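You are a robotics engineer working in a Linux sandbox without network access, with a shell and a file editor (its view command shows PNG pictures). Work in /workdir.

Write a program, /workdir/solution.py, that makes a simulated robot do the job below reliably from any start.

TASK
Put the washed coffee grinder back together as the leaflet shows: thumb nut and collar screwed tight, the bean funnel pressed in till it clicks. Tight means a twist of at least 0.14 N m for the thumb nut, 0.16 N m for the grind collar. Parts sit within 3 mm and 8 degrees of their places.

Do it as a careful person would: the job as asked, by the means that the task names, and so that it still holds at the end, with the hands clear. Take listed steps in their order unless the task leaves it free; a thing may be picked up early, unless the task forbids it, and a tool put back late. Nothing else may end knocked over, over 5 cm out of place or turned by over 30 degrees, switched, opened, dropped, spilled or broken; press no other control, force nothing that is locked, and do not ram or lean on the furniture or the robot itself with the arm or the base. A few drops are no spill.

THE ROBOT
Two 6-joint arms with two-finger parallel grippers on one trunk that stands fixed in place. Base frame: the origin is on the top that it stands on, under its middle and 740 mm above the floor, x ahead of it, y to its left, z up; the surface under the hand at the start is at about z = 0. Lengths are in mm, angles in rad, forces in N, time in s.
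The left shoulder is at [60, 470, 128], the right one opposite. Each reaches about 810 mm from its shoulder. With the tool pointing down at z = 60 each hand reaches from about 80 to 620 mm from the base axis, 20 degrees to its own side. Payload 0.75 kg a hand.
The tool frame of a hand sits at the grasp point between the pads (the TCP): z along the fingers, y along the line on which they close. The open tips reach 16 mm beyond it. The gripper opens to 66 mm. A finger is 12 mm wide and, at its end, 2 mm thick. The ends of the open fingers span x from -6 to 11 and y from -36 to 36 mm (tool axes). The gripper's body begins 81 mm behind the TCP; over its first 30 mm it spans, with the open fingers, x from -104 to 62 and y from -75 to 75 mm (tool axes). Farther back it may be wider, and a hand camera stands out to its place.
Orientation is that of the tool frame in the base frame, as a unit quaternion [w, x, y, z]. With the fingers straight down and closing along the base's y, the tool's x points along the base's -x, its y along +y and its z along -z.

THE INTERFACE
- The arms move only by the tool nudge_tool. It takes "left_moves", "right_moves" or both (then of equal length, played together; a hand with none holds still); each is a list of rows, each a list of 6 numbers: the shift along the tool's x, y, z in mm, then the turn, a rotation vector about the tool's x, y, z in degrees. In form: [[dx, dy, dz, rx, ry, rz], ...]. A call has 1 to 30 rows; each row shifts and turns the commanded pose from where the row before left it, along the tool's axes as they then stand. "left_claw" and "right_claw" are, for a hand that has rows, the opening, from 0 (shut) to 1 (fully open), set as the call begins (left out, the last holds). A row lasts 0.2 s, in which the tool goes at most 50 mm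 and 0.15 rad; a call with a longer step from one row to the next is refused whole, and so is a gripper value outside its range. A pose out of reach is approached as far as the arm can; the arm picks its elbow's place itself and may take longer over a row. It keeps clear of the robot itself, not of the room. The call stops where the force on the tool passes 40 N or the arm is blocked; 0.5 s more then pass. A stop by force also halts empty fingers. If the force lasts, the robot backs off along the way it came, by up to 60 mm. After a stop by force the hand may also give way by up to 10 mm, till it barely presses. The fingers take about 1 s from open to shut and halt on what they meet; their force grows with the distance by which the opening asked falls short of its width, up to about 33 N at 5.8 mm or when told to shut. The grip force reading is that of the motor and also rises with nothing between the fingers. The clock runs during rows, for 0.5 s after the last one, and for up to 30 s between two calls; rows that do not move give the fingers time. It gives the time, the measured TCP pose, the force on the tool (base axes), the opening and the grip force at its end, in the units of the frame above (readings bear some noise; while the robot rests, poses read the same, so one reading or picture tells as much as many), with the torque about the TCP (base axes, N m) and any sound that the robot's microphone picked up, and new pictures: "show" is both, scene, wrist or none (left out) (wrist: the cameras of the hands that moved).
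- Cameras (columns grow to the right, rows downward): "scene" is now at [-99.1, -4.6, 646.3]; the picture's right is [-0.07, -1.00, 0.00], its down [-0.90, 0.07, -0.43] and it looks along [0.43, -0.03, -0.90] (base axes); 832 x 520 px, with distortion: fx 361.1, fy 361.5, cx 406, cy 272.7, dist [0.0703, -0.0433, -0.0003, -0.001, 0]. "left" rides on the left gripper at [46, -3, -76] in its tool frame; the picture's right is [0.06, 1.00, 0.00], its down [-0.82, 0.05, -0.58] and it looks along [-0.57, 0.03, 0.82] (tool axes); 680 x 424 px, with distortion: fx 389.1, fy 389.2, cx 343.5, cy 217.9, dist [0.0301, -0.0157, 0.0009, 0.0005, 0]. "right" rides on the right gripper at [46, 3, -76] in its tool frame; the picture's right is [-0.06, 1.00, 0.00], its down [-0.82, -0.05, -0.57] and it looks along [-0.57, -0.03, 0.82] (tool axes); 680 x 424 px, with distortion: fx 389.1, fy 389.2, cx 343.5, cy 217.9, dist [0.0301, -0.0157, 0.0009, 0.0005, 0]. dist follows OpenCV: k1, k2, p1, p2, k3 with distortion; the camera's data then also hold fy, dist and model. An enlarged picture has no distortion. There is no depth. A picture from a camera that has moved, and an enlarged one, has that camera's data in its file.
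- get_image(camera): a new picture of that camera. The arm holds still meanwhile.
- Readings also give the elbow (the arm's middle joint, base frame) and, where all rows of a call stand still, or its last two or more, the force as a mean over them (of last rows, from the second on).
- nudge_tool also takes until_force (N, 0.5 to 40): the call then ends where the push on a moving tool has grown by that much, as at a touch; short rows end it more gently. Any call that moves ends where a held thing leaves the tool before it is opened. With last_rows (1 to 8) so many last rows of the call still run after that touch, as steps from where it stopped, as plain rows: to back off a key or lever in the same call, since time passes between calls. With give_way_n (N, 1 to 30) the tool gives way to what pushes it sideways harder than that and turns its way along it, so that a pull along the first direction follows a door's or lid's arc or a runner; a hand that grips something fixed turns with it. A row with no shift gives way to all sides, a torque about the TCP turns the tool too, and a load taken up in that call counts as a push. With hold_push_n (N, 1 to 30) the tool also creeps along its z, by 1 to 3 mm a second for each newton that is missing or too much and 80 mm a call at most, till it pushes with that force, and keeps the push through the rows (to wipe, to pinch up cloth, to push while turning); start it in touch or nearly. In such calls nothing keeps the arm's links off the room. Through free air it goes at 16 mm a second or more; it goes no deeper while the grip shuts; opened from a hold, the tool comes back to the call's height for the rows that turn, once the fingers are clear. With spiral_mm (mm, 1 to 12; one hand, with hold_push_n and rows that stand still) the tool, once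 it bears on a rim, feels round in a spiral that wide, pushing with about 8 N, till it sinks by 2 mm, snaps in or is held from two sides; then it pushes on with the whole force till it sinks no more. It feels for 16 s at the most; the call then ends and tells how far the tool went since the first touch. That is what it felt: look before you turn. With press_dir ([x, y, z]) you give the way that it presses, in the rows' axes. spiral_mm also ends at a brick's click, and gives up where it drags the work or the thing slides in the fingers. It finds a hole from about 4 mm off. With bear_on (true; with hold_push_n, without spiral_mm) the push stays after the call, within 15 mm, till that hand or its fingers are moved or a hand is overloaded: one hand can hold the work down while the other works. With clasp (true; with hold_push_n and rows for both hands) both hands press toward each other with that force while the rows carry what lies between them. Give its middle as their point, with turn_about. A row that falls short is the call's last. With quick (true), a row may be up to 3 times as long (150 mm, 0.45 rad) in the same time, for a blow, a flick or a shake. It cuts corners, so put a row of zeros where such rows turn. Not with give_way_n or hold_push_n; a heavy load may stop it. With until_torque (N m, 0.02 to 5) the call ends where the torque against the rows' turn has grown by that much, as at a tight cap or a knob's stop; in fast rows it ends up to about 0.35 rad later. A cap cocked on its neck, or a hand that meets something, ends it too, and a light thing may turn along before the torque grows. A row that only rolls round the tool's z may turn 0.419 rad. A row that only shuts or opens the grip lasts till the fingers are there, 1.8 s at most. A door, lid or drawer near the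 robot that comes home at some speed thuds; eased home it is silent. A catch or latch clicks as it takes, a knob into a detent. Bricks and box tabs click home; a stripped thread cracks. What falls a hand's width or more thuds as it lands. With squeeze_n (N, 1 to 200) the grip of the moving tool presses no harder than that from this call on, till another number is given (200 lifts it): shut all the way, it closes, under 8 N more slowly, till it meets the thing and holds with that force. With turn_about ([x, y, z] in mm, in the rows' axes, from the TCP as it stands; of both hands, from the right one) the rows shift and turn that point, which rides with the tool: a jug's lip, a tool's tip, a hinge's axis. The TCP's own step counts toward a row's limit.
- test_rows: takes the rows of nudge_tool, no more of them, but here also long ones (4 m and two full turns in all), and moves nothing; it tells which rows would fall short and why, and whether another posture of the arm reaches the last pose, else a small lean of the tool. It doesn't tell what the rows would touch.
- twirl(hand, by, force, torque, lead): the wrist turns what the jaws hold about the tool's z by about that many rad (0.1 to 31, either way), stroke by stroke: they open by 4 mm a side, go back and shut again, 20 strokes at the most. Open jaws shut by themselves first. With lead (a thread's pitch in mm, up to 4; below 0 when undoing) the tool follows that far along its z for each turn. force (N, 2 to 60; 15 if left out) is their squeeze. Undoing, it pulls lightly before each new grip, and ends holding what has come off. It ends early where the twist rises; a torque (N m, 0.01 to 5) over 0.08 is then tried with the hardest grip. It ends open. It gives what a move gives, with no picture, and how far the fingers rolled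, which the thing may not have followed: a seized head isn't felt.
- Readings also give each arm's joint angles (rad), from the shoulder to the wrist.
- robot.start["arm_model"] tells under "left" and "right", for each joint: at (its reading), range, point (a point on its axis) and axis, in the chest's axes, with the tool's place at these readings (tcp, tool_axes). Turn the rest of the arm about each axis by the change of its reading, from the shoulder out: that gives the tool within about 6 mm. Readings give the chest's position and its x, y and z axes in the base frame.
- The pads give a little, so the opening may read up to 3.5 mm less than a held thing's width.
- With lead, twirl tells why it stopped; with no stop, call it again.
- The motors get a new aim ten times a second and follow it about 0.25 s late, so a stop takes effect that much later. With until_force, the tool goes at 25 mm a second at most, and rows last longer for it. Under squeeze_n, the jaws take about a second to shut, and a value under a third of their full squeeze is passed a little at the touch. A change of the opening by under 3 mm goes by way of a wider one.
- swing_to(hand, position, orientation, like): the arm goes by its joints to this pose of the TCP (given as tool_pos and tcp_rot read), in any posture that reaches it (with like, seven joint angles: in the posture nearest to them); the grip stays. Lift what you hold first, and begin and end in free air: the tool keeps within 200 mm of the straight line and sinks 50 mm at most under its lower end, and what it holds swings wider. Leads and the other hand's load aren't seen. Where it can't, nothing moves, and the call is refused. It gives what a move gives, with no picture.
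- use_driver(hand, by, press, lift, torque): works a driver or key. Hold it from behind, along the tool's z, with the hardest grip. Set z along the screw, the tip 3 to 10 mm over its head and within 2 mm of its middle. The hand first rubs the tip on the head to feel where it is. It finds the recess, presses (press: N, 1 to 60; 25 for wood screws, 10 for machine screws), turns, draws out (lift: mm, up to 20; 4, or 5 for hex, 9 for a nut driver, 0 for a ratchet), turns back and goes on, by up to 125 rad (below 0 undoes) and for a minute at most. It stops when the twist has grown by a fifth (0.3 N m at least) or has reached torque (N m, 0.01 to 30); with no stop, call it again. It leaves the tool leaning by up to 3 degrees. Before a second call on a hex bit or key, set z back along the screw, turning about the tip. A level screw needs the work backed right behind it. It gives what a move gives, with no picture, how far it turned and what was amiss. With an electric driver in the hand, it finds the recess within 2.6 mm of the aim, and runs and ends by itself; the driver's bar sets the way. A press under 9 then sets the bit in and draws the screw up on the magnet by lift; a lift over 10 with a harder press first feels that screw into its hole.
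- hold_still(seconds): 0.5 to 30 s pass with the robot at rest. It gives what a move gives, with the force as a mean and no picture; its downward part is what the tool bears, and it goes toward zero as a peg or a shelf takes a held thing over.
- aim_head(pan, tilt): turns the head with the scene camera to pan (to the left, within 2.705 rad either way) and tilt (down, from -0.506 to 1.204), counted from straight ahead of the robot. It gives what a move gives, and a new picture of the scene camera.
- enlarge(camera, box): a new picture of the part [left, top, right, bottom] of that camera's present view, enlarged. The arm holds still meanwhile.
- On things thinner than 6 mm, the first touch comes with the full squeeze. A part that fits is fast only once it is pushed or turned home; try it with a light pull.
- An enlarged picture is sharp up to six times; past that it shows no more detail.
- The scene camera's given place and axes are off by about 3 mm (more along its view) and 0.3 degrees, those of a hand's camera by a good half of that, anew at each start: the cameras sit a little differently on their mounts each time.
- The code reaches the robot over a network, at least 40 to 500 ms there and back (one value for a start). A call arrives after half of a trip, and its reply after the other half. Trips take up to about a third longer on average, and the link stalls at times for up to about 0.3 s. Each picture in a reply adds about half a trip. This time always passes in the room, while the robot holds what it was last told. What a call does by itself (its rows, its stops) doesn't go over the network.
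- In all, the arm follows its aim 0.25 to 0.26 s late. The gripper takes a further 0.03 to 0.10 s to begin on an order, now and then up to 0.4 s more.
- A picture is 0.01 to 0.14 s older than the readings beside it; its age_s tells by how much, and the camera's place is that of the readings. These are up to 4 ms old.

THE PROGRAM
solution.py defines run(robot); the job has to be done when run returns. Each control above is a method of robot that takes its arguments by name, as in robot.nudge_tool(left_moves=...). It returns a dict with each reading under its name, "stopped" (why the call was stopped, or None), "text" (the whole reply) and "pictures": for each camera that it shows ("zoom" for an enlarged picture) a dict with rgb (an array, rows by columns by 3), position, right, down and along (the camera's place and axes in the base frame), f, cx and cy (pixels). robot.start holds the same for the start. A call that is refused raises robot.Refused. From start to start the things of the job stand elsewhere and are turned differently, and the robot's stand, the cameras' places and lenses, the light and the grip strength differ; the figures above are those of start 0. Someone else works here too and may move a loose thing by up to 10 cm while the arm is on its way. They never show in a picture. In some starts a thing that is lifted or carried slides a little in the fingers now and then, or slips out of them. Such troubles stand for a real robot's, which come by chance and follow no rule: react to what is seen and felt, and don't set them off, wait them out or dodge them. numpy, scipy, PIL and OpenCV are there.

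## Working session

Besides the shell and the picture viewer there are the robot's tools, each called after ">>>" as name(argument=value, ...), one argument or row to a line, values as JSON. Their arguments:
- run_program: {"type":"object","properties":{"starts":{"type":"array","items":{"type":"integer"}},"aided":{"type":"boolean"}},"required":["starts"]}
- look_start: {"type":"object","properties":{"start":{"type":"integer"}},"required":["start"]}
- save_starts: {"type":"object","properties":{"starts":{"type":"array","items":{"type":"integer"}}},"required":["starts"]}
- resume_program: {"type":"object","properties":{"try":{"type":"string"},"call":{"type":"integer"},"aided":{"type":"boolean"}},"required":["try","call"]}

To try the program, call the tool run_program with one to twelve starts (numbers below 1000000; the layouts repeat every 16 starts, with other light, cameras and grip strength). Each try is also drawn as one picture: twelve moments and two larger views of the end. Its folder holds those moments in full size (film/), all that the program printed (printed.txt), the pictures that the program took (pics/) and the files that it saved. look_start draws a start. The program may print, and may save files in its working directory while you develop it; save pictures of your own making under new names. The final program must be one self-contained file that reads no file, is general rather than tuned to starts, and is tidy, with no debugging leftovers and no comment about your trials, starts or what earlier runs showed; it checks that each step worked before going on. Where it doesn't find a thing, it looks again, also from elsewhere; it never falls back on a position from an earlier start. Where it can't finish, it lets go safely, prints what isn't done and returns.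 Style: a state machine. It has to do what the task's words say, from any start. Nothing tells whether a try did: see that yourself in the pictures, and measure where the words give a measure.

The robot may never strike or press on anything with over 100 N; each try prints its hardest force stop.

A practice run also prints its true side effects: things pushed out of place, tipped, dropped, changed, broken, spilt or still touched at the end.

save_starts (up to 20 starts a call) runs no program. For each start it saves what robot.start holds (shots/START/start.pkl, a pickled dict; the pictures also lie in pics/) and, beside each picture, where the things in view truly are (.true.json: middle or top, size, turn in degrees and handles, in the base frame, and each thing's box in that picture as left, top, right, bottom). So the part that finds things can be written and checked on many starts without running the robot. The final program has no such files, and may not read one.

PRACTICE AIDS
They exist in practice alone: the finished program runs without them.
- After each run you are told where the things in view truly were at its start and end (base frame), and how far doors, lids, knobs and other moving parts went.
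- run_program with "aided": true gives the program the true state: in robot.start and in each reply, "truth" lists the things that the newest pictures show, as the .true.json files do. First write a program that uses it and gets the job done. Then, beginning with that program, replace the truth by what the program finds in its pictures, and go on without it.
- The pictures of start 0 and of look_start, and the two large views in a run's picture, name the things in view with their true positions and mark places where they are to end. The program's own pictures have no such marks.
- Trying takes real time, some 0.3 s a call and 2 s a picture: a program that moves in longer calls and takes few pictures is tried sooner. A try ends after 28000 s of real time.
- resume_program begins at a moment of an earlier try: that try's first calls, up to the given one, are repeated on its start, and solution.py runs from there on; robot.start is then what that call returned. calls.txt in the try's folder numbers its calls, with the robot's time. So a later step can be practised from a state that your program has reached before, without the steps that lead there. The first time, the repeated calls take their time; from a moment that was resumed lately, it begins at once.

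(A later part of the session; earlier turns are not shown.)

```bash
cd /workdir; cat src/a_geom.py src/b_shapes.py src/c_fit.py
```

```text
"""Puts the washed coffee grinder back together with two arms.

Lengths are in mm and angles in rad.  Poses are 4x4 matrices.  Parts and the
grinder are located by fitting their edges to the pictures; the hands are then
steered by what their own cameras see.
"""
import functools
import itertools

import cv2
import numpy as np
from scipy.spatial.transform import Rotation

# ---------------------------------------------------------------- poses

PI = np.pi
DEG = PI / 180
inv = np.linalg.inv
norm = np.linalg.norm


def pose(rot=None, pos=(0, 0, 0)):
    out = np.eye(4)
    if rot is not None:
        out[:3, :3] = rot
    out[:3, 3] = pos
    return out


def shift(x, y, z):
    return pose(None, (x, y, z))


def rot_x(a):
    c, s = np.cos(a), np.sin(a)
    return np.array([[1, 0, 0, 0], [0, c, -s, 0], [0, s, c, 0], [0, 0, 0, 1.0]])


def rot_y(a):
    c, s = np.cos(a), np.sin(a)
    return np.array([[c, 0, s, 0], [0, 1, 0, 0], [-s, 0, c, 0], [0, 0, 0, 1.0]])


def rot_z(a):
    c, s = np.cos(a), np.sin(a)
    return np.array([[c, -s, 0, 0], [s, c, 0, 0], [0, 0, 1, 0], [0, 0, 0, 1.0]])


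def from_twist(v):
    """Pose from a shift and a rotation vector."""
    return pose(cv2.Rodrigues(np.asarray(v[3:], float))[0], v[:3])


def to_twist(t):
    return np.r_[t[:3, 3], Rotation.from_matrix(t[:3, :3]).as_rotvec()]


def skew(v):
    return np.array([[0, -v[2], v[1]], [v[2], 0, -v[0]], [-v[1], v[0], 0.0]])


def adjoint(t):
    """Carries small twists from the frame t into its parent frame."""
    rot = t[:3, :3]
    return np.block([[rot, skew(t[:3, 3]) @ rot], [np.zeros((3, 3)), rot]])


def apply(t, points):
    return np.asarray(points, float) @ t[:3, :3].T + t[:3, 3]


def unit(v):
    return v / np.maximum(norm(v, axis=-1, keepdims=True), 1e-9)


def wrap(a, period=2 * PI):
    return (a + period / 2) % period - period / 2


def yaw_of(t):
    return np.arctan2(t[1, 0] - t[0, 1], t[0, 0] + t[1, 1])


def tilt_of(t):
    return np.arccos(np.clip(t[2, 2], -1, 1))


def spread(shifts, turns, about=None):
    """Covariance of a twist from its deviations (mm, degrees) in the frame `about`."""
    cov = np.diag(np.r_[np.broadcast_to(shifts, 3), np.broadcast_to(turns, 3) * DEG] ** 2)
    return cov if about is None else adjoint(about) @ cov @ adjoint(about).T


# ---------------------------------------------------------------- shapes
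# Every shape gives points on its edges as seen from an eye, with their
# tangents, and tells which points it hides from that eye.

GRAZE = 0.8


def along(a, b, step):
    a, b = np.asarray(a, float), np.asarray(b, float)
    n = max(1, int(round(norm(b - a) / step)))
    t = (np.arange(n)[:, None] + 0.5) / n
    return np.hstack([a + t * (b - a), np.tile(unit(b - a), (n, 1))])


def stack(blocks):
    return np.vstack(list(blocks) + [np.zeros((0, 6))])


class Lines:
    """Straight edges that hide nothing."""

    def __init__(self, *paths):
        self.pairs = [pair for path in paths for pair in zip(path, path[1:])]

    def edges(self, eye, step):
        return stack(along(a, b, step) for a, b in self.pairs)

    def hides(self, points, eye):
        return np.zeros(len(points), bool)


class Lathe:
    """Surface of revolution through (radius, height[, 0 if that corner shows no edge])."""

    def __init__(self, profile, solid=True, outline=True):
        self.rings = [p[:2] for p in profile if p[0] > 0 and (len(p) < 3 or p[2])]
        self.rings = list(dict.fromkeys(self.rings))
        self.bands = [(*a[:2], *b[:2]) for a, b in zip(profile, profile[1:])]
        self.solid, self.outline = solid, outline

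    def edges(self, eye, step):
        out = []
        for r, z in self.rings:
            n = max(12, int(2 * PI * r / step))
            a = (np.arange(n) + 0.5) * 2 * PI / n
            c, s = np.cos(a), np.sin(a)
            out.append(np.c_[r * c, r * s, 0 * c + z, -s, c, 0 * c])
        reach, toward = np.hypot(eye[0], eye[1]), np.arctan2(eye[1], eye[0])
        for r0, z0, r1, z1 in self.bands if self.outline else ():
            if abs(z1 - z0) < 1.5:
                continue
            at_eye = r0 + (r1 - r0) * (eye[2] - z0) / (z1 - z0)
            if abs(at_eye) < reach:
                for side in (-1, 1):
                    a = toward + side * np.arccos(at_eye / reach)
                    c, s = np.cos(a), np.sin(a)
                    out.append(along((r0 * c, r0 * s, z0), (r1 * c, r1 * s, z1), step))
        return stack(out)

    def hides(self, points, eye):
        hit = np.zeros(len(points), bool)
        if not self.solid:
            return hit
        (x, y, z), (dx, dy, dz) = points.T, unit(eye - points).T
        far = norm(eye - points, axis=1)
        with np.errstate(all="ignore"):
            for r0, z0, r1, z1 in self.bands:
                if z0 == z1:
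                    t = (z0 - z) / dz
                    r = np.hypot(x + t * dx, y + t * dy)
                    hit |= (t > GRAZE) & (t < far) & ((r - r0) * (r - r1) < 0)
                    continue
                k = (r1 - r0) / (z1 - z0)
                r = r0 + k * (z - z0)
                a = dx * dx + dy * dy - (k * dz) ** 2
                b = x * dx + y * dy - k * dz * r
                root = np.sqrt(b * b - a * (x * x + y * y - r * r))
                for t in ((root - b) / a, (-root - b) / a):
                    hit |= (t > GRAZE) & (t < far) & ((z + t * dz - z0) * (z + t * dz - z1) < 0)
        return hit


class Block:
    """Convex solid between two matching polygons, with rounded edges if `radius` is set."""

    def __init__(self, low, high, radius=0.0, drawn=True):
        low, high = np.asarray(low, float), np.asarray(high, float)
        n, middle = len(low), (low.mean(0) + high.mean(0)) / 2
        faces = [low, high] + [np.array([low[i], low[(i + 1) % n], high[(i + 1) % n], high[i]])
                               for i in range(n)]
        normals = []
        for face in faces:
            normal = unit(np.cross(face, np.roll(face, -1, 0)).sum(0))
            normals.append(normal * np.sign(normal @ (face.mean(0) - middle)))
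        self.normals = np.array(normals)
        self.offsets = np.array([v @ face.mean(0) for v, face in zip(normals, faces)])
        self.radius, self.sides = radius, []
        for i in range(n if drawn else 0):
            j = (i + 1) % n
            self.sides += [(low[i], low[j], 0, i + 2), (high[i], high[j], 1, i + 2),
                           (low[j], high[j], i + 2, j + 2)]

    def edges(self, eye, step):
        out = []
        facing = self.normals @ eye > self.offsets
        for a, b, i, j in self.sides:
            if not self.radius:
                if facing[i] or facing[j]:
                    out.append(along(a, b, step))
            elif facing[i] != facing[j]:
                mean = unit(self.normals[i] + self.normals[j])
                inward = mean * self.radius / (mean @ self.normals[i])
                axis = unit(b - a)
                ray = eye - a + inward
                ray = ray - axis * (ray @ axis)
                side = unit(np.cross(axis, ray))
                sine = min(1.0, self.radius / norm(ray))
                normal = side * np.sign(side @ mean) * np.sqrt(1 - sine ** 2) + unit(ray) * sine
                move = normal * self.radius - inward
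                trim = axis * min(self.radius, norm(b - a) / 3)
                out.append(along(a + move + trim, b + move - trim, step))
        return stack(out)

    def hides(self, points, eye):
        rays = eye - points
        slope = rays @ self.normals.T
        depth = self.offsets - 0.42 * self.radius - 0.1 - points @ self.normals.T
        t = depth / np.where(np.abs(slope) < 1e-9, 1e-9, slope)
        enter = np.where(slope < 0, t, 0).max(1).clip(0)
        leave = np.where(slope >= 0, t, 1).min(1).clip(None, 1)
        return leave > enter

    def distance(self, points):
        return (points @ self.normals.T - self.offsets).max(-1)


def box(xs, ys, zs, radius=0.0, drawn=True):
    corners = [(xs[0], ys[0]), (xs[1], ys[0]), (xs[1], ys[1]), (xs[0], ys[1])]
    return Block(*[[(x, y, z) for x, y in corners] for z in zs], radius, drawn)


def post(radius, low, high, top_radius=None):
    """A twelve-sided stand-in for a cylinder or cone."""
    a = np.arange(12) * PI / 6
    return Block(*[np.c_[1.02 * r * np.cos(a), 1.02 * r * np.sin(a), 0 * a + z]
                   for r, z in ((radius, low), (top_radius or radius, high))], drawn=False)


def square(half, z):
    return [(half, half, z), (-half, half, z), (-half, -half, z), (half, -half, z), (half, half, z)]


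class Group:
    """Shapes together, each alone or as (shape, pose)."""

    def __init__(self, *members):
        pairs = [m if isinstance(m, tuple) else (m, np.eye(4)) for m in members]
        self.members = [(shape, t, inv(t)) for shape, t in pairs]

    def edges(self, eye, step):
        out = []
        for shape, t, back in self.members:
            e = shape.edges(apply(back, eye), step)
            out.append(np.hstack([apply(t, e[:, :3]), e[:, 3:] @ t[:3, :3].T]))
        return stack(out)

    def hides(self, points, eye):
        hit = np.zeros(len(points), bool)
        for shape, _, back in self.members:
            hit |= shape.hides(apply(back, points), apply(back, eye))
        return hit

    def distance(self, points):
        return np.min([shape.distance(apply(back, points)) for shape, _, back in self.members], 0)


class Cover:
    """A shape that only hides things."""

    def __init__(self, shape):
        self.hides = shape.hides

    def edges(self, eye, step):
        return stack([])


# ---------------------------------------------------------------- fitting shapes to pictures

class View:
    """A picture, with the camera's pose in whatever frame the fit is made in."""

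    def __init__(self, picture):
        self.rgb = np.asarray(picture["rgb"])
        self.height, self.width = self.rgb.shape[:2]
        self.tone = np.sqrt(self.rgb.astype(np.float32) + 4) * 16
        self.focal = np.array([picture["f"], picture.get("fy", picture["f"])], float)
        self.centre = np.array([picture["cx"], picture["cy"]], float)
        self.dist = np.asarray(picture.get("dist", np.zeros(5)), float)
        u, _, vt = np.linalg.svd(np.c_[picture["right"], picture["down"], picture["along"]])
        self.pose = pose(u @ vt, picture["position"])
        self.blockers = []
        self._slopes = {}

    def pixels(self, local):
        """Pixels of points in the camera's frame; those out of its field land far outside."""
        flat = local[..., :2] / np.maximum(local[..., 2:], 1e-3)
        x, y = flat[..., 0], flat[..., 1]
        r2 = np.minimum(x * x + y * y, 2.2)
        k1, k2, p1, p2, k3 = self.dist
        scale = 1 + r2 * (k1 + r2 * (k2 + r2 * k3))
        bent = np.stack([x * scale + 2 * p1 * x * y + p2 * (r2 + 2 * x * x),
                         y * scale + 2 * p2 * x * y + p1 * (r2 + 2 * y * y)], -1)
        return bent * self.focal + self.centre

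    def project(self, points):
        return self.pixels(apply(inv(self.pose), points))

    def rays(self, pixels):
        flat = cv2.undistortPoints(((pixels - self.centre) / self.focal).reshape(-1, 1, 2),
                                   np.eye(3), self.dist).reshape(-1, 2)
        return np.c_[flat, np.ones(len(flat))] @ self.pose[:3, :3].T

    def on_level(self, pixels, z):
        rays = self.rays(np.asarray(pixels, float))
        return self.pose[:3, 3] + rays * ((z - self.pose[2, 3]) / rays[:, 2])[:, None]

    def inside(self, pixels, margin=3):
        return ((pixels >= margin) & (pixels < (self.width - margin, self.height - margin))).all(-1)

    def sees(self, points):
        free = self.inside(self.project(points))
        for shape in self.blockers:
            free[free] = ~shape.hides(points[free], self.pose[:3, 3])
        return free

    def slopes(self, blur):
        """Edge strength (0 to 1) across each of eight directions, for edges up to `blur` off."""
        if blur not in self._slopes:
            fine = cv2.GaussianBlur(self.tone, (0, 0), 1.1)
            sharp = fine - 0.8 * cv2.GaussianBlur(self.tone, (0, 0), 4)
            gx, gy = (cv2.Sobel(sharp, cv2.CV_32F, *d, scale=1 / 8) for d in ((1, 0), (0, 1)))
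            xx, xy, yy = (cv2.GaussianBlur((a * b).mean(2), (0, 0), 0.7)
                          for a, b in ((gx, gx), (gx, gy), (gy, gy)))
            floor = max(0.5, 6 * float(np.median(xx + yy)))
            maps = []
            for a in np.arange(8) * PI / 8:
                c, s = np.cos(a), np.sin(a)
                across = c * c * xx + 2 * c * s * xy + s * s * yy
                strength = np.maximum(3 * across - 2 * (xx + yy), 0) / (xx + yy + floor)
                strength = strength.astype(np.float32)
                if blur > 1:
                    strength = cv2.dilate(strength, cv2.getStructuringElement(
                        cv2.MORPH_ELLIPSE, (2 * (blur // 2) + 1,) * 2))
                maps.append(cv2.GaussianBlur(strength, (0, 0), 0.4 * blur + 0.2))
            self._slopes[blur] = np.array(maps)
        return self._slopes[blur]


def visible_edges(view, shape, at, gap=7.0, most=700):
    """Edge points of a shape at a pose that a view can see, about `gap` pixels apart."""
    local = inv(view.pose) @ at
    eye = inv(local)[:3, 3]
    rough = apply(local, shape.edges(eye, 12.0)[:, :3])
    rough = rough[view.inside(view.pixels(rough), -60)]
    if not len(rough):
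        return stack([])
    edges = shape.edges(eye, max(0.6, gap * np.percentile(rough[:, 2], 30) / view.focal[0]))
    edges = edges[view.sees(apply(at, edges[:, :3]))]
    edges = edges[~shape.hides(edges[:, :3], eye)]
    edges = edges[np.abs((unit(eye - edges[:, :3]) * edges[:, 3:]).sum(1)) < 0.97]
    return edges[np.linspace(0, len(edges) - 1, min(most, len(edges))).astype(int)]


def drawn(view, edges, at):
    """Pixels and picture normals of edge points."""
    local = inv(view.pose) @ at
    pixels = view.pixels(apply(local, edges[:, :3]))
    tangent = unit(view.pixels(apply(local, edges[:, :3] + 0.1 * edges[:, 3:])) - pixels)
    return pixels, np.c_[-tangent[:, 1], tangent[:, 0]]


def direction_bins(normals):
    return np.round(np.arctan2(normals[..., 1], normals[..., 0]) * 8 / PI).astype(int) % 8


def nearest_edges(view, pixels, normals, reach):
    """Offset along each normal to the most likely picture edge, and that edge's weight."""
    pace = max(0.5, reach / 12)
    steps = np.arange(-np.ceil(reach / pace) - 8, np.ceil(reach / pace) + 9) * pace
    tangents = np.c_[normals[:, 1], -normals[:, 0]]
    profile = 0
    for side in (-2.4, -1.2, 0, 1.2, 2.4):
        grid = ((pixels + side * tangents)[:, None] + steps[:, None] * normals[:, None])
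        profile = profile + cv2.remap(view.tone, grid.astype(np.float32), None, cv2.INTER_LINEAR,
                                      borderMode=cv2.BORDER_REPLICATE) / 5
    smooth = cv2.GaussianBlur(profile, (9, 1), max(0.7, 0.6 / pace))
    slope = norm(smooth[:, 2:] - smooth[:, :-2], axis=2) / (2 * min(pace, 1.0))
    left, middle, right = slope[:, 6:-8], slope[:, 7:-7], slope[:, 8:-6]
    rise = np.maximum(middle - np.minimum(slope[:, 1:-13], slope[:, 13:-1]), 0)
    strength = np.where((middle >= left) & (middle > right), rise ** 2 / (rise ** 2 + 6.0), 0)
    steps = steps[8:-8]
    liking = strength * middle ** 0.25 * np.exp(-(steps / (0.8 * reach)) ** 2)
    pick = np.arange(len(pixels)), liking.argmax(1)
    bend = np.minimum(left[pick] - 2 * middle[pick] + right[pick], -1e-6)
    fraction = np.clip(0.5 * (left[pick] - right[pick]) / bend, -0.5, 0.5)
    return steps[pick[1]] + fraction * pace, strength[pick]


def pixel_jacobian(view, edges, at, normals):
    """How far each edge point moves along its normal with a twist in the shape's frame."""
    local = inv(view.pose) @ at
    p = apply(local, edges[:, :3])
    pull = np.c_[normals, -(normals * p[:, :2]).sum(1) / p[:, 2]] * (view.focal[0] / p[:, 2:])
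    pull = pull @ local[:3, :3]
    return np.hstack([pull, np.cross(edges[:, :3], pull)])


class Fit:
    """A fitted pose, its covariance, and the share of the shape's edges found there."""

    def __init__(self, guess, at, cov, support, count, surprise):
        self.guess, self.pose, self.cov, self.support = guess, at, cov, support
        self.count, self.surprise = count, surprise

    def merit(self):
        return self.support * min(1.0, self.count / 40) - 0.002 * self.surprise

    def holds(self, least):
        return self.support >= least and self.count >= 25 and self.surprise < 45


def refine(view, shape, guess, cov, start=None, reaches=(8, 5, 3, 2, 1.5)):
    """Pulls a shape onto the edges in a view, starting near `guess` with covariance `cov`."""
    at, prior = guess if start is None else start, inv(cov)
    for stage, reach in enumerate(reaches):
        if stage == 0 or reach == 3:
            edges = visible_edges(view, shape, at)
        if not len(edges):
            return Fit(guess, guess, cov, 0.0, 0, 0.0)
        pixels, normals = drawn(view, edges, at)
        offset, strength = nearest_edges(view, pixels, normals, reach)
        jac = pixel_jacobian(view, edges, at, normals)
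        away, step = to_twist(inv(guess) @ at), np.zeros(6)
        for scale in reach * np.array([1.0, 0.6, 0.4, 0.3, 0.3]):
            weight = strength / (1 + ((offset - jac @ step) / scale) ** 2) ** 2
            weight = weight / (2.0 + 0.5 * reach ** 2)
            info = prior + jac.T @ (jac * weight[:, None])
            step = np.linalg.solve(info, jac.T @ (weight * offset) - prior @ away)
        at = at @ from_twist(step)
    support = np.mean(strength * np.exp(-((offset - jac @ step) / 1.3) ** 2))
    away = to_twist(inv(guess) @ at)
    return Fit(guess, at, inv(info), support, len(edges), float(away @ prior @ away))


def edge_scores(view, edges, at, moves, blur):
    """How well the picture bears out some edge points when they are moved by so many pixels."""
    pixels, normals = drawn(view, edges, at)
    spots = np.round(pixels).astype(np.int32) + np.round(moves[..., None, :]).astype(np.int32)
    x, y = spots[..., 0].clip(0, view.width - 1), spots[..., 1].clip(0, view.height - 1)
    found = view.slopes(blur)[direction_bins(normals), y, x]
    return np.where((x == spots[..., 0]) & (y == spots[..., 1]), found, 0.15).mean(-1)


def peaks(score, count):
    tops = np.argwhere(score >= cv2.dilate(score.astype(np.float32), np.ones((3, 3))) - 1e-6)
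    return [tuple(top) for top in sorted(tops, key=lambda top: -score[tuple(top)])[:count]]


def proposals(view, shape, guess, cov):
    """Likely poses of a shape among all that `cov` allows around a guess: (score, pose)."""
    edges = visible_edges(view, shape, guess, most=200)
    if len(edges) < 8:
        return []
    root = np.linalg.cholesky(cov)
    flow = np.array([pixel_jacobian(view, edges, guess, np.tile(axis, (len(edges), 1))) @ root
                     for axis in np.eye(2)])
    slide = flow.mean(1)
    scatter = slide @ slide.T + np.eye(2)
    reach = np.minimum(3 * np.sqrt(np.diag(scatter)), 260)
    pace = int(np.clip(reach.max() / 40, 1, 3)) * 2
    grid = np.stack(np.meshgrid(*[np.arange(-(r // pace), r // pace + 1) * pace for r in reach]), -1)
    unlikely = ((grid @ inv(scatter)) * grid).sum(-1)
    # The two strongest ways in which the outline changes without sliding are tried step by step.
    still = np.linalg.svd(slide)[2][2:]
    _, sizes, modes = np.linalg.svd(flow.reshape(-1, 6) @ still.T / np.sqrt(len(edges)), False)
    steps = [np.linspace(-2.5, 2.5, 2 * n + 1) if n else [0.0]
             for n in np.minimum(2.5 * sizes[:2] / (pace + 2), (5, 2)).astype(int)]
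    found = []
    for amounts in itertools.product(*steps):
        change = amounts @ modes[:2] @ still
        score = edge_scores(view, edges, guess @ from_twist(root @ change), grid, pace + 1)
        score = score - 0.004 * (unlikely + change @ change)
        found += [(score[top], guess @ from_twist(root @ (change + slide.T @ inv(scatter) @ grid[top])))
                  for top in peaks(score, 3)]
    return found


def search(view, shape, guess, cov, turns=(0,)):
    """Like refine, but first looks over all the poses that `cov` allows, at each of some turns."""
    starts = sorted(((score, guess @ rot_z(turn), start) for turn in turns
                     for score, start in proposals(view, shape, guess @ rot_z(turn), cov)),
                    key=lambda s: -s[0])[:4]
    fits = [refine(view, shape, at, cov, start) for score, at, start in starts if score > 0.7 * starts[0][0]]
    fits.append(refine(view, shape, guess, cov))
    best = max(fits, key=Fit.merit)
    return max(best, refine(view, shape, best.guess, cov, best.pose, (20, 14, 8, 5, 3, 2, 1.5)), key=Fit.merit)
```

```bash
cd /workdir; cat src/d_models.py src/e_belief.py
```

```text
# ---------------------------------------------------------------- the grinder and its parts
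# The grinder's frame lies on the table under its middle, x toward its back.  A part's
# frame lies in the middle of its underside.

SHAFT_X, CUP_X, FRONT_X = 35.1, -63.2, -15.0
COLUMN_TOP, HOLDER_TOP, NOTCH_FLOOR, STUD_TOP = 155.0, 177.0, 168.0, 198.0


def around(shape, count):
    return [(shape, rot_z(2 * PI * k / count)) for k in range(count)]


def holder_rim(radius, z):
    """One half of the sixteen-sided rim of the burr holder, from notch to notch."""
    corner, last = radius / np.cos(PI / 16), 3 * PI / 8
    end = np.array([5.7, (radius - 5.7 * np.cos(last)) / np.sin(last), z])
    corners = [(corner * np.cos(a), corner * np.sin(a), z) for a in (np.arange(6) - 2.5) * PI / 8]
    return [end * (1, -1, 1), *corners, end]


def make_holder():
    outer = holder_rim(24.55, HOLDER_TOP)
    notches = [[p, (p[0], p[1], NOTCH_FLOOR)] for p in (outer[0], outer[-1])]
    rim = Lines(outer, holder_rim(23.25, HOLDER_TOP), holder_rim(22.45, 175.95), *notches)
    wall = box((22.5, 24.5), (-4.7, 4.7), (NOTCH_FLOOR, 176.2), drawn=False)
    well = Lathe([(22.5, COLUMN_TOP), (22.5, NOTCH_FLOOR), (24.5, NOTCH_FLOOR), (24.5, COLUMN_TOP)])
    shaft = Lines(*[[(x, y, COLUMN_TOP), (x, y, 183)] for x, y, _ in square(3.93, 0)[:4]])
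    return Group(*around(rim, 2), *[w for k, w in enumerate(around(wall, 16)) if k % 8 != 4],
                 Cover(well), shaft, box((-4, 4), (-4, 4), (COLUMN_TOP, 185), drawn=False),
                 Lathe([(2.95, 186, 0), (2.95, 196.3, 0), (1.95, STUD_TOP), (0, STUD_TOP)]))


def make_body():
    rails = [box((-23.4, FRONT_X), (-22.5, 22.5), (95.7, 99.3))]
    for side in (-1, 1):
        rails += [box((-23.4, -20.8), (13.55 * side, 22.5 * side), (99.3, 129.6)),
                  box((-20.8, FRONT_X), (19.1 * side, 22.5 * side), (99.3, 129.6))]
    outlet = [(-15.3, y, 128.7 + 9.15 * z / 8.15) for y, z, _ in square(8.15, 0)]
    label = [(47.5 + 36 * x, -60.4, 59.7 + 19.8 * z) for x, z, _ in square(1, 0)]
    cup_ring = Lathe([(31.95, 14, 0), (31.95, 25.3), (36.2, 25.3), (36.2, 14, 0)], outline=False)
    return Group(box((-115, 115), (-70, 70), (1, 14), 3),
                 box((FRONT_X, 110.15), (-60.1, 60.1), (15, COLUMN_TOP), 8.67),
                 (cup_ring, shift(CUP_X, 0, 0)), (make_holder(), shift(SHAFT_X, 0, 0)),
                 Lines(outlet, label), *rails)


def make_wheel():
    spoke = Lines(*[[(10, y, 9), (18.5, y, 9)] for y in (-0.9, 0.9)])
    return Group(Lathe([(21.05, 0), (21.05, 9), (19.4, 9), (19.4, 0, 0)]),
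                 Lathe([(9, 0, 0), (9, 9), (0, 9)], outline=False), Lines(square(4.27, 9)),
                 *around(spoke, 8))


def make_chute():
    def slab(outline):
        return Block(*[[(x, y, z) for y, z in outline] for x in (-11.9, 11.9)], 1.7)

    return Group(box((-18, 18), (23.5, 27), (0, 44)),
                 slab([(23.5, 15.8), (23.5, 40.4), (-13, 35), (-27, 25.9), (-27, 13), (-7.4, 13)]),
                 slab([(-27, 0), (-7.4, 0), (-7.4, 15), (-27, 15)]))


def make_fingers(gap):
    """The edges of the fingers that the hand's camera sees."""
    paths = []
    for side in (-1, 1):
        low, high, outer, low_root, high_root, outer_root = [
            (x, side * (gap / 2 + y), z) for x, y, z in (
                (-1.3, -0.1, 15.5), (8.6, -0.1, 15.5), (8.6, 1.5, 15.5),
                (-15.3, 3.6, -25), (16.2, 4.3, -25), (16.7, 19.2, -25))]
        paths += [[low_root, low, high, outer, outer_root], [high, high_root]]
    return Lines(*paths)


def finger_cover(gap):
    """What the fingers hide, with a rim to spare."""
    def finger(side):
        y = gap / 2
        return Block([(x, side * (y + d), 16.5) for x, d in ((-2, -0.8), (9.6, -0.8), (9.6, 2), (-2, 2))],
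                     [(x, side * (y + d), -62) for x, d in ((-30, 6), (25, 6), (25, 38), (-30, 38))],
                     drawn=False)

    return Group(finger(-1), finger(1))


class Thing:
    """Something on the table: the shape that cameras see, and a hull to keep clear of."""

    def __init__(self, name, shape, hull, radius, height):
        self.name, self.shape, self.hull = name, shape, hull
        self.radius, self.height = radius, height


BODY = Thing("grinder body", make_body(), Group(
    box((-115, 115), (-70, 70), (0, 14)), box((FRONT_X, 110), (-60, 60), (0, COLUMN_TOP)),
    box((-23.4, FRONT_X), (-22.5, 22.5), (95, 130)), (post(36.2, 0, 25.3), shift(CUP_X, 0, 0)),
    (Group(post(24.6, 0, HOLDER_TOP), post(4, 0, STUD_TOP)), shift(SHAFT_X, 0, 0))), 135, STUD_TOP)
SHEET = [(-96, -210, 0), (-96, 210, 0), (43, 210, 266), (43, -210, 266)]
LEAFLET = Thing("leaflet", Block(SHEET, np.add(SHEET, (1, 0, -0.5))), Block(
    *[[(-96, y, 0), (43, y, 266), (96, y, 0)] for y in (-210, 210)]), 232, 266)


FULL_GAP = 66.0
TURNS = np.arange(24) * PI / 12
LEANS = np.array([-40, -30, -20, -10, 0, 8, 16, 24, 32, 40, 48, 54]) * DEG
SKEWS = [(a * DEG, b * DEG) for a in (0, -10, 10, -18, 18) for b in (0, -10, 10)]


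class Hold:
    """Where the fingers take a part.

    width: of the part between them.  tips: the fingertips' height on it.  spot: their middle,
    ahead of and beside its axis.  turns, leans, skews: how the hand may stand to it.
    seats: whether the part can be put in while held so.
    """

    def __init__(self, width, tips, spot=(0, 0), turns=TURNS, leans=LEANS, skews=SKEWS[:1], seats=True):
        self.width, self.tips, self.spot, self.seats = width, tips, spot, seats
        self.turns, self.leans, self.skews = turns, leans, skews


def wall_holds(width, tips, radius):
    return [Hold(width, tips, (0, side * radius)) for side in (1, -1)]


class Part(Thing):
    """A part's looks and place, and how it is held and put there.

    approach, entry, release: heights of its underside where it is brought, where it meets its
    guide and where it is let go.  standoff: how far in front of its place it is brought.
    period: the turn after which a keyed part fits again.  spare: room for each open finger.
    thread: pitch, twist that makes it tight, and the squeeze for turning it.
    """

    def __init__(self, name, shape, radius, height, seat, entry, release, holds, approach=None,
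                 standoff=0.0, period=None, thread=None, spare=9.0, squeeze=200, hull=None):
        super().__init__(name, shape, hull or post(radius, 0, height), radius, height)
        self.seat = shift(SHAFT_X, 0, seat) if np.isscalar(seat) else seat
        self.entry, self.release, self.approach = entry, release, approach or entry + 20
        self.holds, self.period, self.spare = holds, period, spare
        self.thread, self.squeeze, self.standoff = thread, squeeze, standoff

    def seat_at(self, height, turn=0.0):
        return shift(0, 0, height - self.seat[2, 3]) @ self.seat @ rot_z(turn)


CUP = Part("dosing cup", Lathe([(29, 0), (29, 62), (27.9, 62), (27.9, 3), (0, 3)]), 29, 62,
           shift(CUP_X, 0, 16), entry=25.3, release=16, approach=40, holds=[Hold(58, 40)])
CHUTE = Part("grounds chute", make_chute(), 32, 44, shift(-43, 0, 99.3) @ rot_z(-PI / 2),
             entry=129.6, release=99.3, approach=165, standoff=-9, period=2 * PI,
             holds=[Hold(23.8, 18, turns=[PI / 2], leans=LEANS[3:], skews=SKEWS),
                    Hold(23.8, 18, turns=[-PI / 2], leans=LEANS[:6], skews=SKEWS),
                    Hold(36, 24, (25.2, 0), [PI / 2], LEANS[:3], SKEWS, seats=False),
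                    Hold(36, 24, (-25.2, 0), [-PI / 2], LEANS[6:], SKEWS, seats=False),
                    Hold(54, 8, turns=[0, PI], seats=False)],
             hull=Group(box((-18, 18), (23.5, 27), (0, 44)), box((-12, 12), (-27, 24), (0, 40))))
WHEEL = Part("sweeper wheel", make_wheel(), 21, 9, 155, entry=STUD_TOP, release=177,
             holds=[Hold(42.1, 2)], period=PI / 2)
CONE = Part("cone burr", Group(Lathe([(14.4, 0), (14.1, 8.9, 0), (10, 22), (0, 22)]),
                               Lines(square(4.33, 22))),
            14.4, 22, 164, entry=STUD_TOP, release=173, holds=[Hold(28.6, 3.5)], period=PI / 2)
NUT = Part("thumb nut", Lathe([(12.2, 0), (12.8, 12, 0), (12.2, 14), (3.15, 14), (3.15, 0, 0)]),
           12.8, 14, 186, entry=STUD_TOP, release=192, holds=[Hold(25, 2.5)], thread=(1.0, 0.14, 26))
RING = Part("ring burr", Group(Lathe([(21.9, 0), (21.9, 23), (16.5, 23), (16.4, 0)]),
                               *around(box((21, 24.85), (-4.45, 4.45), (0.5, 7.9)), 2)),
            24.9, 23, shift(SHAFT_X, 0, NOTCH_FLOOR) @ rot_z(PI / 2), entry=HOLDER_TOP, release=169,
            approach=215, holds=[Hold(43.8, 11)], period=PI)
COLLAR = Part("grind collar", Lathe([(29.4, 0), (29.4, 54), (26.7, 54), (26.7, 34.6, 0), (17.9, 34.6),
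                                     (17.9, 24.5), (25, 24.5, 0), (25, 0, 0)]),
              29.4, 54, 161, entry=HOLDER_TOP, release=170, approach=215, holds=[Hold(58.8, 24)],
              thread=(3.0, 0.16, 16))
SEAL = Part("silicone seal", Lathe([(25.1, 0), (25.1, 9), (17.9, 9), (17.9, 0), (25.1, 0)]), 25.1, 9,
            195.8, entry=215, release=213, holds=wall_holds(7.2, 3.5, 21.5), squeeze=8, spare=7)
FUNNEL = Part("bean funnel",
              Group(Lathe([(25, 0), (25, 16, 0), (34, 16), (34, 28), (55.2, 52), (55.2, 80)], False),
                    Lathe([(52.6, 80), (52.6, 52, 0), (31, 28, 0), (31, 20), (21, 20), (21, 0)],
                          False, False)),
              55.2, 80, 205, entry=215, release=205, holds=wall_holds(2.6, 60, 53.9),
              hull=Group(post(25, 0, 16), post(34, 16, 28), post(34, 28, 52, 55.2),
                         *around(box((48, 55.2), (-23, 23), (52, 80)), 8)))
GUARD = Part("finger guard", Group(Lathe([(29.8, 0), (29.8, 5), (25.4, 5), (25.4, 0)]),
                                   Lathe([(16, 0), (16, 5), (7, 5, 0), (7, 53.5), (0, 55)])),
             29.8, 55, 225, entry=236, release=225, approach=298, holds=[Hold(14, 41)],
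             hull=Group(post(29.8, 0, 5), post(7, 0, 55)))
LID = Part("funnel lid", Lathe([(52, 0), (52, 7.9, 0), (56.7, 7.9), (56.7, 11.6), (10.5, 11.6, 0),
                                (10.5, 30.5), (0, 31)]),
           56.7, 31, 277, entry=285, release=277, holds=[Hold(21, 15)],
           hull=Group(post(56.7, 0, 11.6), post(10.5, 0, 31)))
PARTS = [CUP, CHUTE, WHEEL, CONE, NUT, RING, COLLAR, SEAL, FUNNEL, GUARD, LID]


# ---------------------------------------------------------------- what is known, and how well

def nudged(value, step):
    return value @ from_twist(step) if value.ndim == 2 else value + step


class Belief:
    """Named estimates (poses, or offsets of six joints) with one common covariance."""

    def __init__(self):
        self.values, self.slots, self.cov = {}, {}, np.zeros((0, 0))
        self.used = set()

    def __getitem__(self, name):
        self.used.add(name)
        return self.values[name]

    def put(self, name, value, cov):
        if name not in self.slots:
            self.slots[name] = slice(len(self.cov), len(self.cov) + 6)
            self.cov = np.pad(self.cov, (0, 6))
        slot = self.slots[name]
        self.cov[slot] = self.cov[:, slot] = 0
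        self.values[name], self.cov[slot, slot] = value, cov

    def loosen(self, name, cov):
        self.cov[self.slots[name], self.slots[name]] += cov

    def slope(self, measure):
        """The pose that `measure` gives, and how it changes with every estimate."""
        self.used = set()
        at = measure()
        back, slope = inv(at), np.zeros((6, len(self.cov)))
        for name in list(self.used):
            kept = self.values[name]
            for k, step in enumerate(np.eye(6) * 1e-4):
                self.values[name] = nudged(kept, step)
                change = (back @ measure()) / 1e-4
                slope[:, self.slots[name].start + k] = change[[0, 1, 2, 2, 0, 1], [3, 3, 3, 1, 2, 0]]
            self.values[name] = kept
        return at, slope

    def scatter(self, measure):
        slope = self.slope(measure)[1]
        return slope @ self.cov @ slope.T

    def derive(self, name, measure, cov):
        """Replaces an estimate by a pose made from others, whose errors it shares."""
        at, slope = self.slope(measure)
        cross, slot = slope @ self.cov, self.slots[name]
        self.cov[slot], self.cov[:, slot] = cross, cross.T
        self.values[name], self.cov[slot, slot] = at, cross @ slope.T + cov

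    def learn(self, measure, found, before, after):
        """Takes in that `measure` was found at a pose, which narrowed `before` to `after`."""
        kept, step = dict(self.values), np.zeros(len(self.cov))
        noise = before - self.scatter(measure)
        for _ in range(3):
            at, slope = self.slope(measure)
            total = slope @ self.cov @ slope.T + noise
            gain = self.cov @ slope.T @ inv(total)
            step = gain @ (to_twist(inv(at) @ found) + slope @ step)
            self.values = {name: nudged(kept[name], step[slot]) for name, slot in self.slots.items()}
        left = inv(inv(total) + inv(after) - inv(before))
        self.cov -= gain @ (total - left) @ gain.T
        self.cov = (self.cov + self.cov.T) / 2
```

```bash
cd /workdir; cat src/f_arm.py src/g_rig.py
```

```text
# ---------------------------------------------------------------- the arms
# Joints: waist, shoulder, elbow, forearm roll, wrist pitch, wrist roll.

UPPER_ARM, UPPER_BEND = np.hypot(59.55, 300), np.arctan2(59.55, 300)
FOREARM, HAND_LENGTH = 300.0, 199.7
LAST_LINK = pose([[0, 0, 1], [0, 1, 0], [-1, 0, 0]], (HAND_LENGTH, 0, 0))
JOINT_LOW = np.array([-2.9, -1.6, 0.52, -1.6, 0.25, -2.95])
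JOINT_HIGH = np.array([2.9, 1.12, 2.95, 1.6, 2.12, 2.95])
STICTION = np.array([1.7, 10, 4, 1.4, 1.6, 1.5]) * 1e-3
OFFSET_SPREAD = np.array([30, 20, 20, 50, 50, 50]) * 1e-3
OFFSET_DRIFT = np.array([2, 3, 3, 4, 4, 4]) * 1e-3


class Arm:
    """Kinematics of one arm, its last readings and the joint angles it is told to hold."""

    def __init__(self, side, start):
        self.side, self.sign = side, -1.0 if side == "left" else 1.0
        chest = pose(np.transpose(start["chest axes"]), start["chest position"])
        self.shoulder = apply(chest, start["arm_model"][side]["point"][1])
        self.read(start)
        self.aim, self.slid, self.sag = self.joints, self.joints, np.zeros(6)

    def links(self, q):
        """The elbow's place and the tool's pose at these joint angles."""
        turn = rot_z(self.sign * q[0])
        lean = q[1] + UPPER_BEND
        elbow = self.shoulder + apply(turn, UPPER_ARM * np.array([np.sin(lean), 0, np.cos(lean)]))
        wrist = shift(*elbow) @ turn @ rot_y(q[1] + q[2] - PI / 2) @ shift(FOREARM, 0, 0)
        return elbow, wrist @ rot_x(self.sign * q[3]) @ rot_y(q[4]) @ rot_x(self.sign * q[5]) @ LAST_LINK

    def forward(self, q):
        return self.links(q)[1]

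    def inverse(self, tool):
        """Joint angles for a tool pose; the elbow stays straight where it is out of reach."""
        wrist = tool[:3, 3] - HAND_LENGTH * tool[:3, 2] - self.shoulder
        heading = np.arctan2(wrist[1], wrist[0])
        cosine = (wrist @ wrist - UPPER_ARM ** 2 - FOREARM ** 2) / (2 * UPPER_ARM * FOREARM)
        bend = np.arccos(np.clip(cosine, -1, 1))
        rise = (np.arctan2(wrist[2], np.hypot(wrist[0], wrist[1]))
                + np.arctan2(FOREARM * np.sin(bend), UPPER_ARM + FOREARM * np.cos(bend)))
        m = (rot_z(heading) @ rot_y(bend - rise))[:3, :3].T @ tool[:3, :3] @ LAST_LINK[:3, :3].T
        return np.array([self.sign * heading, PI / 2 - rise - UPPER_BEND, bend + UPPER_BEND,
                         self.sign * np.arctan2(m[1, 0], -m[2, 0]), np.arccos(np.clip(m[0, 0], -1, 1)),
                         self.sign * np.arctan2(m[0, 1], m[0, 2])])

    def jacobian(self, q):
        """Twists of the tool, in its own frame, for each joint."""
        back = inv(self.forward(q))
        return np.transpose([to_twist(back @ self.forward(q + d)) for d in np.eye(6) * 1e-5]) / 1e-5

    def heading(self, point):
        return np.arctan2(point[1] - self.shoulder[1], point[0] - self.shoulder[0])

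    def read(self, reply):
        """Takes a reply's readings; the tool's place makes the rounded joint angles finer."""
        q = np.delete(np.array(reply[self.side + "_joint angles"], float), 2)
        tool = pose(Rotation.from_quat(np.roll(reply[self.side + "_tcp_rot"], -1)).as_matrix(),
                    reply[self.side + "_tool_pos"])
        scale = np.repeat([0.08, 7e-4], 3)
        jac = self.jacobian(q) / scale[:, None]
        miss = to_twist(inv(self.forward(q)) @ tool) / scale
        self.joints = q + np.linalg.solve(jac.T @ jac + np.eye(6) / 6e-4 ** 2, jac.T @ miss)
        self.gap = reply[self.side + "_finger_gap"]

    def lead(self, path):
        """Commands that bring the joints along a path in spite of their sag and friction."""
        aims, aim = [], self.aim
        for q in path:
            step = q + self.sag - self.slid
            push = np.where(np.abs(step) > 7e-4, np.sign(step) * STICTION, aim - self.slid)
            self.slid = q + self.sag
            aim = self.slid + push
            aims.append(aim)
        return aims

    def rows(self, aims, pace):
        """Rows of nudge_tool that take the command through these joint angles."""
        rows = []
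        for aim in aims:
            reach = np.abs(aim - self.aim) @ [600, 600, 500, 200, 200, 0]
            step = to_twist(inv(self.forward(self.aim)) @ self.forward(aim))
            count = int(max(norm(step[:3]) / pace, norm(step[3:]) / 0.12, reach / 110)) + 1
            while True:
                poses = [self.forward(q) for q in np.linspace(self.aim, aim, count + 1)]
                steps = np.array([to_twist(inv(a) @ b) for a, b in zip(poses, poses[1:])])
                if norm(steps[:, :3], axis=1).max() < 48 and norm(steps[:, 3:], axis=1).max() < 0.14:
                    break
                count += 1
            rows += np.c_[steps[:, :3], steps[:, 3:] / DEG].tolist()
            self.aim = aim
        return rows


def in_range(q, spare=0.0):
    return bool((q > JOINT_LOW + spare).all() and (q < JOINT_HIGH - spare).all())


def downward(yaw, lean=0.0):
    """Tool pointing down, leaning toward `yaw`, with its camera on the side away from `yaw`."""
    return rot_z(yaw) @ rot_y(-lean) @ np.diag([-1.0, 1, -1, 1])


# ---------------------------------------------------------------- moving and looking

STILL = [0.0] * 6
HAND_BOXES = [((-32, 32), (-75, 75), (-104, -80)), ((-106, -58), (-23, 23), (-140, -90)),
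              ((-62, 25), (-28, 28), (-215, -100)), ((34, 62), (-12, 12), (-102, -72))]
LEVEL = np.array([1, 1, 0.0]), np.array([0, 0, 1.0])


class Trouble(Exception):
    """A step did not go as planned."""


def rod(a, b, radius):
    """A square bar from a to b."""
    side = unit(np.cross(b - a, (0.01, 0.02, 1)))
    up = unit(np.cross(side, b - a))
    corners = np.array([side + up, side - up, -side - up, up - side]) * radius
    return Block(a + corners, b + corners, drawn=False)


class Rig:
    """The robot, and the belief about where its hands and the things truly are."""

    def __init__(self, robot):
        self.robot, self.reply = robot, robot.start
        self.arms = [Arm(side, robot.start) for side in ("left", "right")]
        self.belief = Belief()
        self.carrier = {}
        self.heard = ""
        self.lenses = {arm: View(robot.start["pictures"][arm.side]) for arm in self.arms}
        self.overview = View(robot.start["pictures"]["scene"])
        self.belief.put("scene", np.eye(4), spread([2.5, 2.5, 4], 0.35))
        for arm in self.arms:
            place = arm.jacobian(np.array([1, 0.2, 1.2, 0, 1.6, 0]))[:3] / 7
            self.belief.put(arm.side, np.zeros(6), inv(np.diag(OFFSET_SPREAD ** -2) + place.T @ place))
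            mount = inv(arm.forward(arm.joints)) @ self.lenses[arm].pose
            self.belief.put((arm.side, "camera"), mount, spread(2.0, 0.22))

    def call(self, control, **arguments):
        reply = getattr(self.robot, control)(**arguments)
        if "left_tool_pos" in reply:
            self.reply = reply
            self.heard += str(reply.get("heard") or "")
            for arm in self.arms:
                before = arm.joints
                arm.read(reply)
                self.belief.loosen(arm.side, np.diag(OFFSET_DRIFT ** 2) * norm(arm.joints - before))
        return reply

    # Poses in the room, as believed.

    def tool(self, arm, q=None):
        return arm.forward((arm.joints if q is None else q) + self.belief[arm.side])

    def joints_for(self, arm, tool):
        return arm.inverse(tool) - self.belief[arm.side]

    def where(self, thing):
        carrier = self.carrier[thing]
        if carrier is None:
            return self.belief[thing]
        return (self.tool(carrier) if isinstance(carrier, Arm) else self.where(carrier)) @ self.belief[thing]

    def note(self, thing, at, cov, carrier=None):
        self.carrier[thing] = carrier
        self.belief.put(thing, at, cov)

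    def hand_over(self, thing, carrier, cov):
        """From now on a thing moves with an arm, with another thing, or (None) not at all."""
        def measure():
            if carrier is None:
                return self.where(thing)
            return inv(self.tool(carrier) if isinstance(carrier, Arm) else self.where(carrier)) @ self.where(thing)

        self.belief.derive(thing, measure, cov)
        self.carrier[thing] = carrier

    def in_hand(self, thing):
        return isinstance(self.carrier.get(thing), Arm)

    def held(self, arm):
        return next((thing for thing, carrier in self.carrier.items() if carrier is arm), None)

    # Moving.

    def drive(self, arm, path, pace=45, free=True, **options):
        """Plays a path of joint angles; False if the robot stopped or fell short of it."""
        start = arm.joints
        rows = arm.rows(arm.lead(path), pace) + [STILL] * (2 if "show" in options else 1)
        while rows:
            now, rows = rows[:30], rows[30:]
            given = {k: v for k, v in options.items() if k != "show" or not rows}
            reply = self.call("nudge_tool", **{arm.side + "_moves": now}, **given)
            if reply["stopped"] or any("out of reach" in key for key in reply):
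                arm.aim, arm.slid = arm.joints, arm.joints + arm.sag
                return False
        if free:
            trust = np.clip(0.35 + 2 * np.abs(arm.joints - start).max(), 0, 0.8)
            arm.sag = arm.sag + trust * (arm.slid - arm.joints - arm.sag)
        return True

    def straight(self, arm, goal, start=None):
        """Joint angles along the straight line of the tool to a pose."""
        start = self.tool(arm) if start is None else start
        step = to_twist(inv(start) @ goal)
        count = int(max(norm(step[:3]) / 12, norm(step[3:]) / 0.1)) + 1
        shares = np.r_[min(0.5, 1.5 / (norm(step[:3]) + 1e-6)), np.arange(1, count + 1) / count]
        return [self.joints_for(arm, start @ from_twist(step * share)) for share in shares]

    def slide(self, arm, goal, pace=12, **options):
        return self.drive(arm, self.straight(arm, goal), pace, **options)

    def settle(self, arm, goal, point=(0, 0, 0), level=0.5, height=1.2, tries=5, pace=12):
        """Moves until a point of the tool is where the pose `goal` has it."""
        for attempt in range(tries + 1):
            miss = apply(self.tool(arm), point) - apply(goal, point)
            turn = norm(to_twist(inv(goal) @ self.tool(arm))[3:])
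            if norm(miss[:2]) < level and abs(miss[2]) < height and turn < 0.8 * DEG:
                break
            if attempt < tries and not self.slide(arm, goal, pace):
                raise Trouble("the arm was stopped")
        return norm(miss[:2])

    def set_gap(self, arm, gap, squeeze=200):
        self.call("nudge_tool", squeeze_n=squeeze, **{
            arm.side + "_moves": [STILL], arm.side + "_claw": float(np.clip(gap / FULL_GAP, 0, 1))})

    # Looking.

    def hand_view(self, arm):
        picture = self.call("nudge_tool", show="wrist", **{arm.side + "_moves": [STILL]})["pictures"][arm.side]
        view, q = View(picture), arm.joints
        view.camera = lambda: self.tool(arm, q) @ self.belief[arm.side, "camera"]
        view.cover = lambda: Group((finger_cover(arm.gap), self.tool(arm, q)))
        self.belief.loosen(arm.side, np.eye(6) * 3e-4 ** 2)
        return view

    def scene_view(self, picture):
        view = View(picture)
        given = view.pose
        view.camera = lambda: given @ self.belief["scene"]
        view.cover = lambda: Group(*[self.arm_cover(arm) for arm in self.arms], POLE)
        return view

    def aim_head(self, pan, tilt):
        self.overview = self.scene_view(self.call("aim_head", pan=pan, tilt=tilt)["pictures"]["scene"])
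        return self.overview

    def enlarge(self, middle, width):
        size = np.array([self.overview.width, self.overview.height])
        half = size * width / size[0] / 2
        middle = np.clip(middle, half, size - half)
        window = np.round(np.r_[middle - half, middle + half]).astype(int).tolist()
        return self.call("enlarge", camera="scene", box=window)["pictures"]["zoom"]

    def close_view(self, point):
        """An enlarged picture of the scene around a point."""
        return self.scene_view(self.enlarge(self.overview.project(point), self.overview.width / 4))

    def wide_view(self, points, zoom=2.5):
        """One sharp picture of the scene around many points, put together from enlarged ones."""
        over = self.overview
        pixels = over.project(points).clip(0, (over.width, over.height))
        low, span = pixels.min(0), np.ptp(pixels, axis=0)
        width = 1.06 * max(span[0] / 3, span[1] / 2 * over.width / over.height)
        tiles = [self.enlarge(low + span * (u, v), width) for u in (1 / 6, 1 / 2, 5 / 6) for v in (1 / 4, 3 / 4)]
        focal, (cx, cy) = zoom * over.focal[0], zoom * (over.centre - low)
        canvas = np.empty((*(zoom * span[::-1]).astype(int), 3), np.uint8)
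        canvas[:] = np.median(tiles[3]["rgb"], (0, 1))
        for tile in tiles:
            scale = focal / tile["f"]
            warp = np.array([[scale, 0, cx - scale * tile["cx"]], [0, scale, cy - scale * tile["cy"]]])
            cv2.warpAffine(np.ascontiguousarray(tile["rgb"]), warp, canvas.shape[1::-1], canvas,
                           borderMode=cv2.BORDER_TRANSPARENT)
        return self.scene_view({**tiles[0], "rgb": canvas, "f": focal, "cx": cx, "cy": cy})

    def arm_cover(self, arm):
        elbow, tool = arm.links(arm.joints + self.belief[arm.side])
        hand = Group(finger_cover(arm.gap), *[box(*b, drawn=False) for b in HAND_BOXES])
        return Group((hand, tool), rod(arm.shoulder, elbow, 45),
                     rod(elbow, apply(tool, (0, 0, -HAND_LENGTH)), 40),
                     (Group(post(105, 0, 25), post(70, 0, 130)), shift(*arm.shoulder[:2], 0)))

    def prepare(self, view, without=()):
        """Puts a view where it is believed to be, with all that may hide things in it."""
        view.pose = view.camera()
        view.blockers = [view.cover()] + [Group((thing.shape, self.where(thing)))
                                          for thing in self.carrier if thing not in without]

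    def fit(self, view, shape, place, slack=0.0, turns=(0,)):
        """Fits a shape near the pose that `place` gives."""
        def measure():
            return inv(view.camera()) @ place()

        cov = self.belief.scatter(measure) + spread(0.15, 0.1) + slack
        fit = search(view, shape, place(), cov, turns=turns)
        fit.learn = lambda: self.belief.learn(measure, inv(view.pose) @ fit.pose, cov, fit.cov)
        return fit

    def match(self, view, shape, place, least):
        """Fits a shape, and learns from it if it is there."""
        fit = self.fit(view, shape, place)
        if fit.holds(least):
            fit.learn()
        return fit.holds(least)

    def locate(self, view, thing, least=0.4):
        self.prepare(view, [thing])
        return self.match(view, thing.shape, lambda: self.where(thing), least)

    def follow(self, view, thing, play, least=0.4):
        """Like locate, for a thing that may have moved by as much as the covariance `play`."""
        self.prepare(view, [thing])
        near, far = (self.fit(view, thing.shape, lambda: self.where(thing), slack) for slack in (0.0, play))
        if far.holds(least) and far.support > near.support + 0.05:
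            self.belief.loosen(thing, play)
            near = far
        if near.holds(least):
            near.learn()
        return near.holds(least)

    def check_camera(self, arm, view):
        """Learns from the empty fingers how the camera sits on the hand."""
        view.pose, view.blockers = view.camera(), []
        return self.match(view, make_fingers(arm.gap), lambda: self.tool(arm), 0.45)
```

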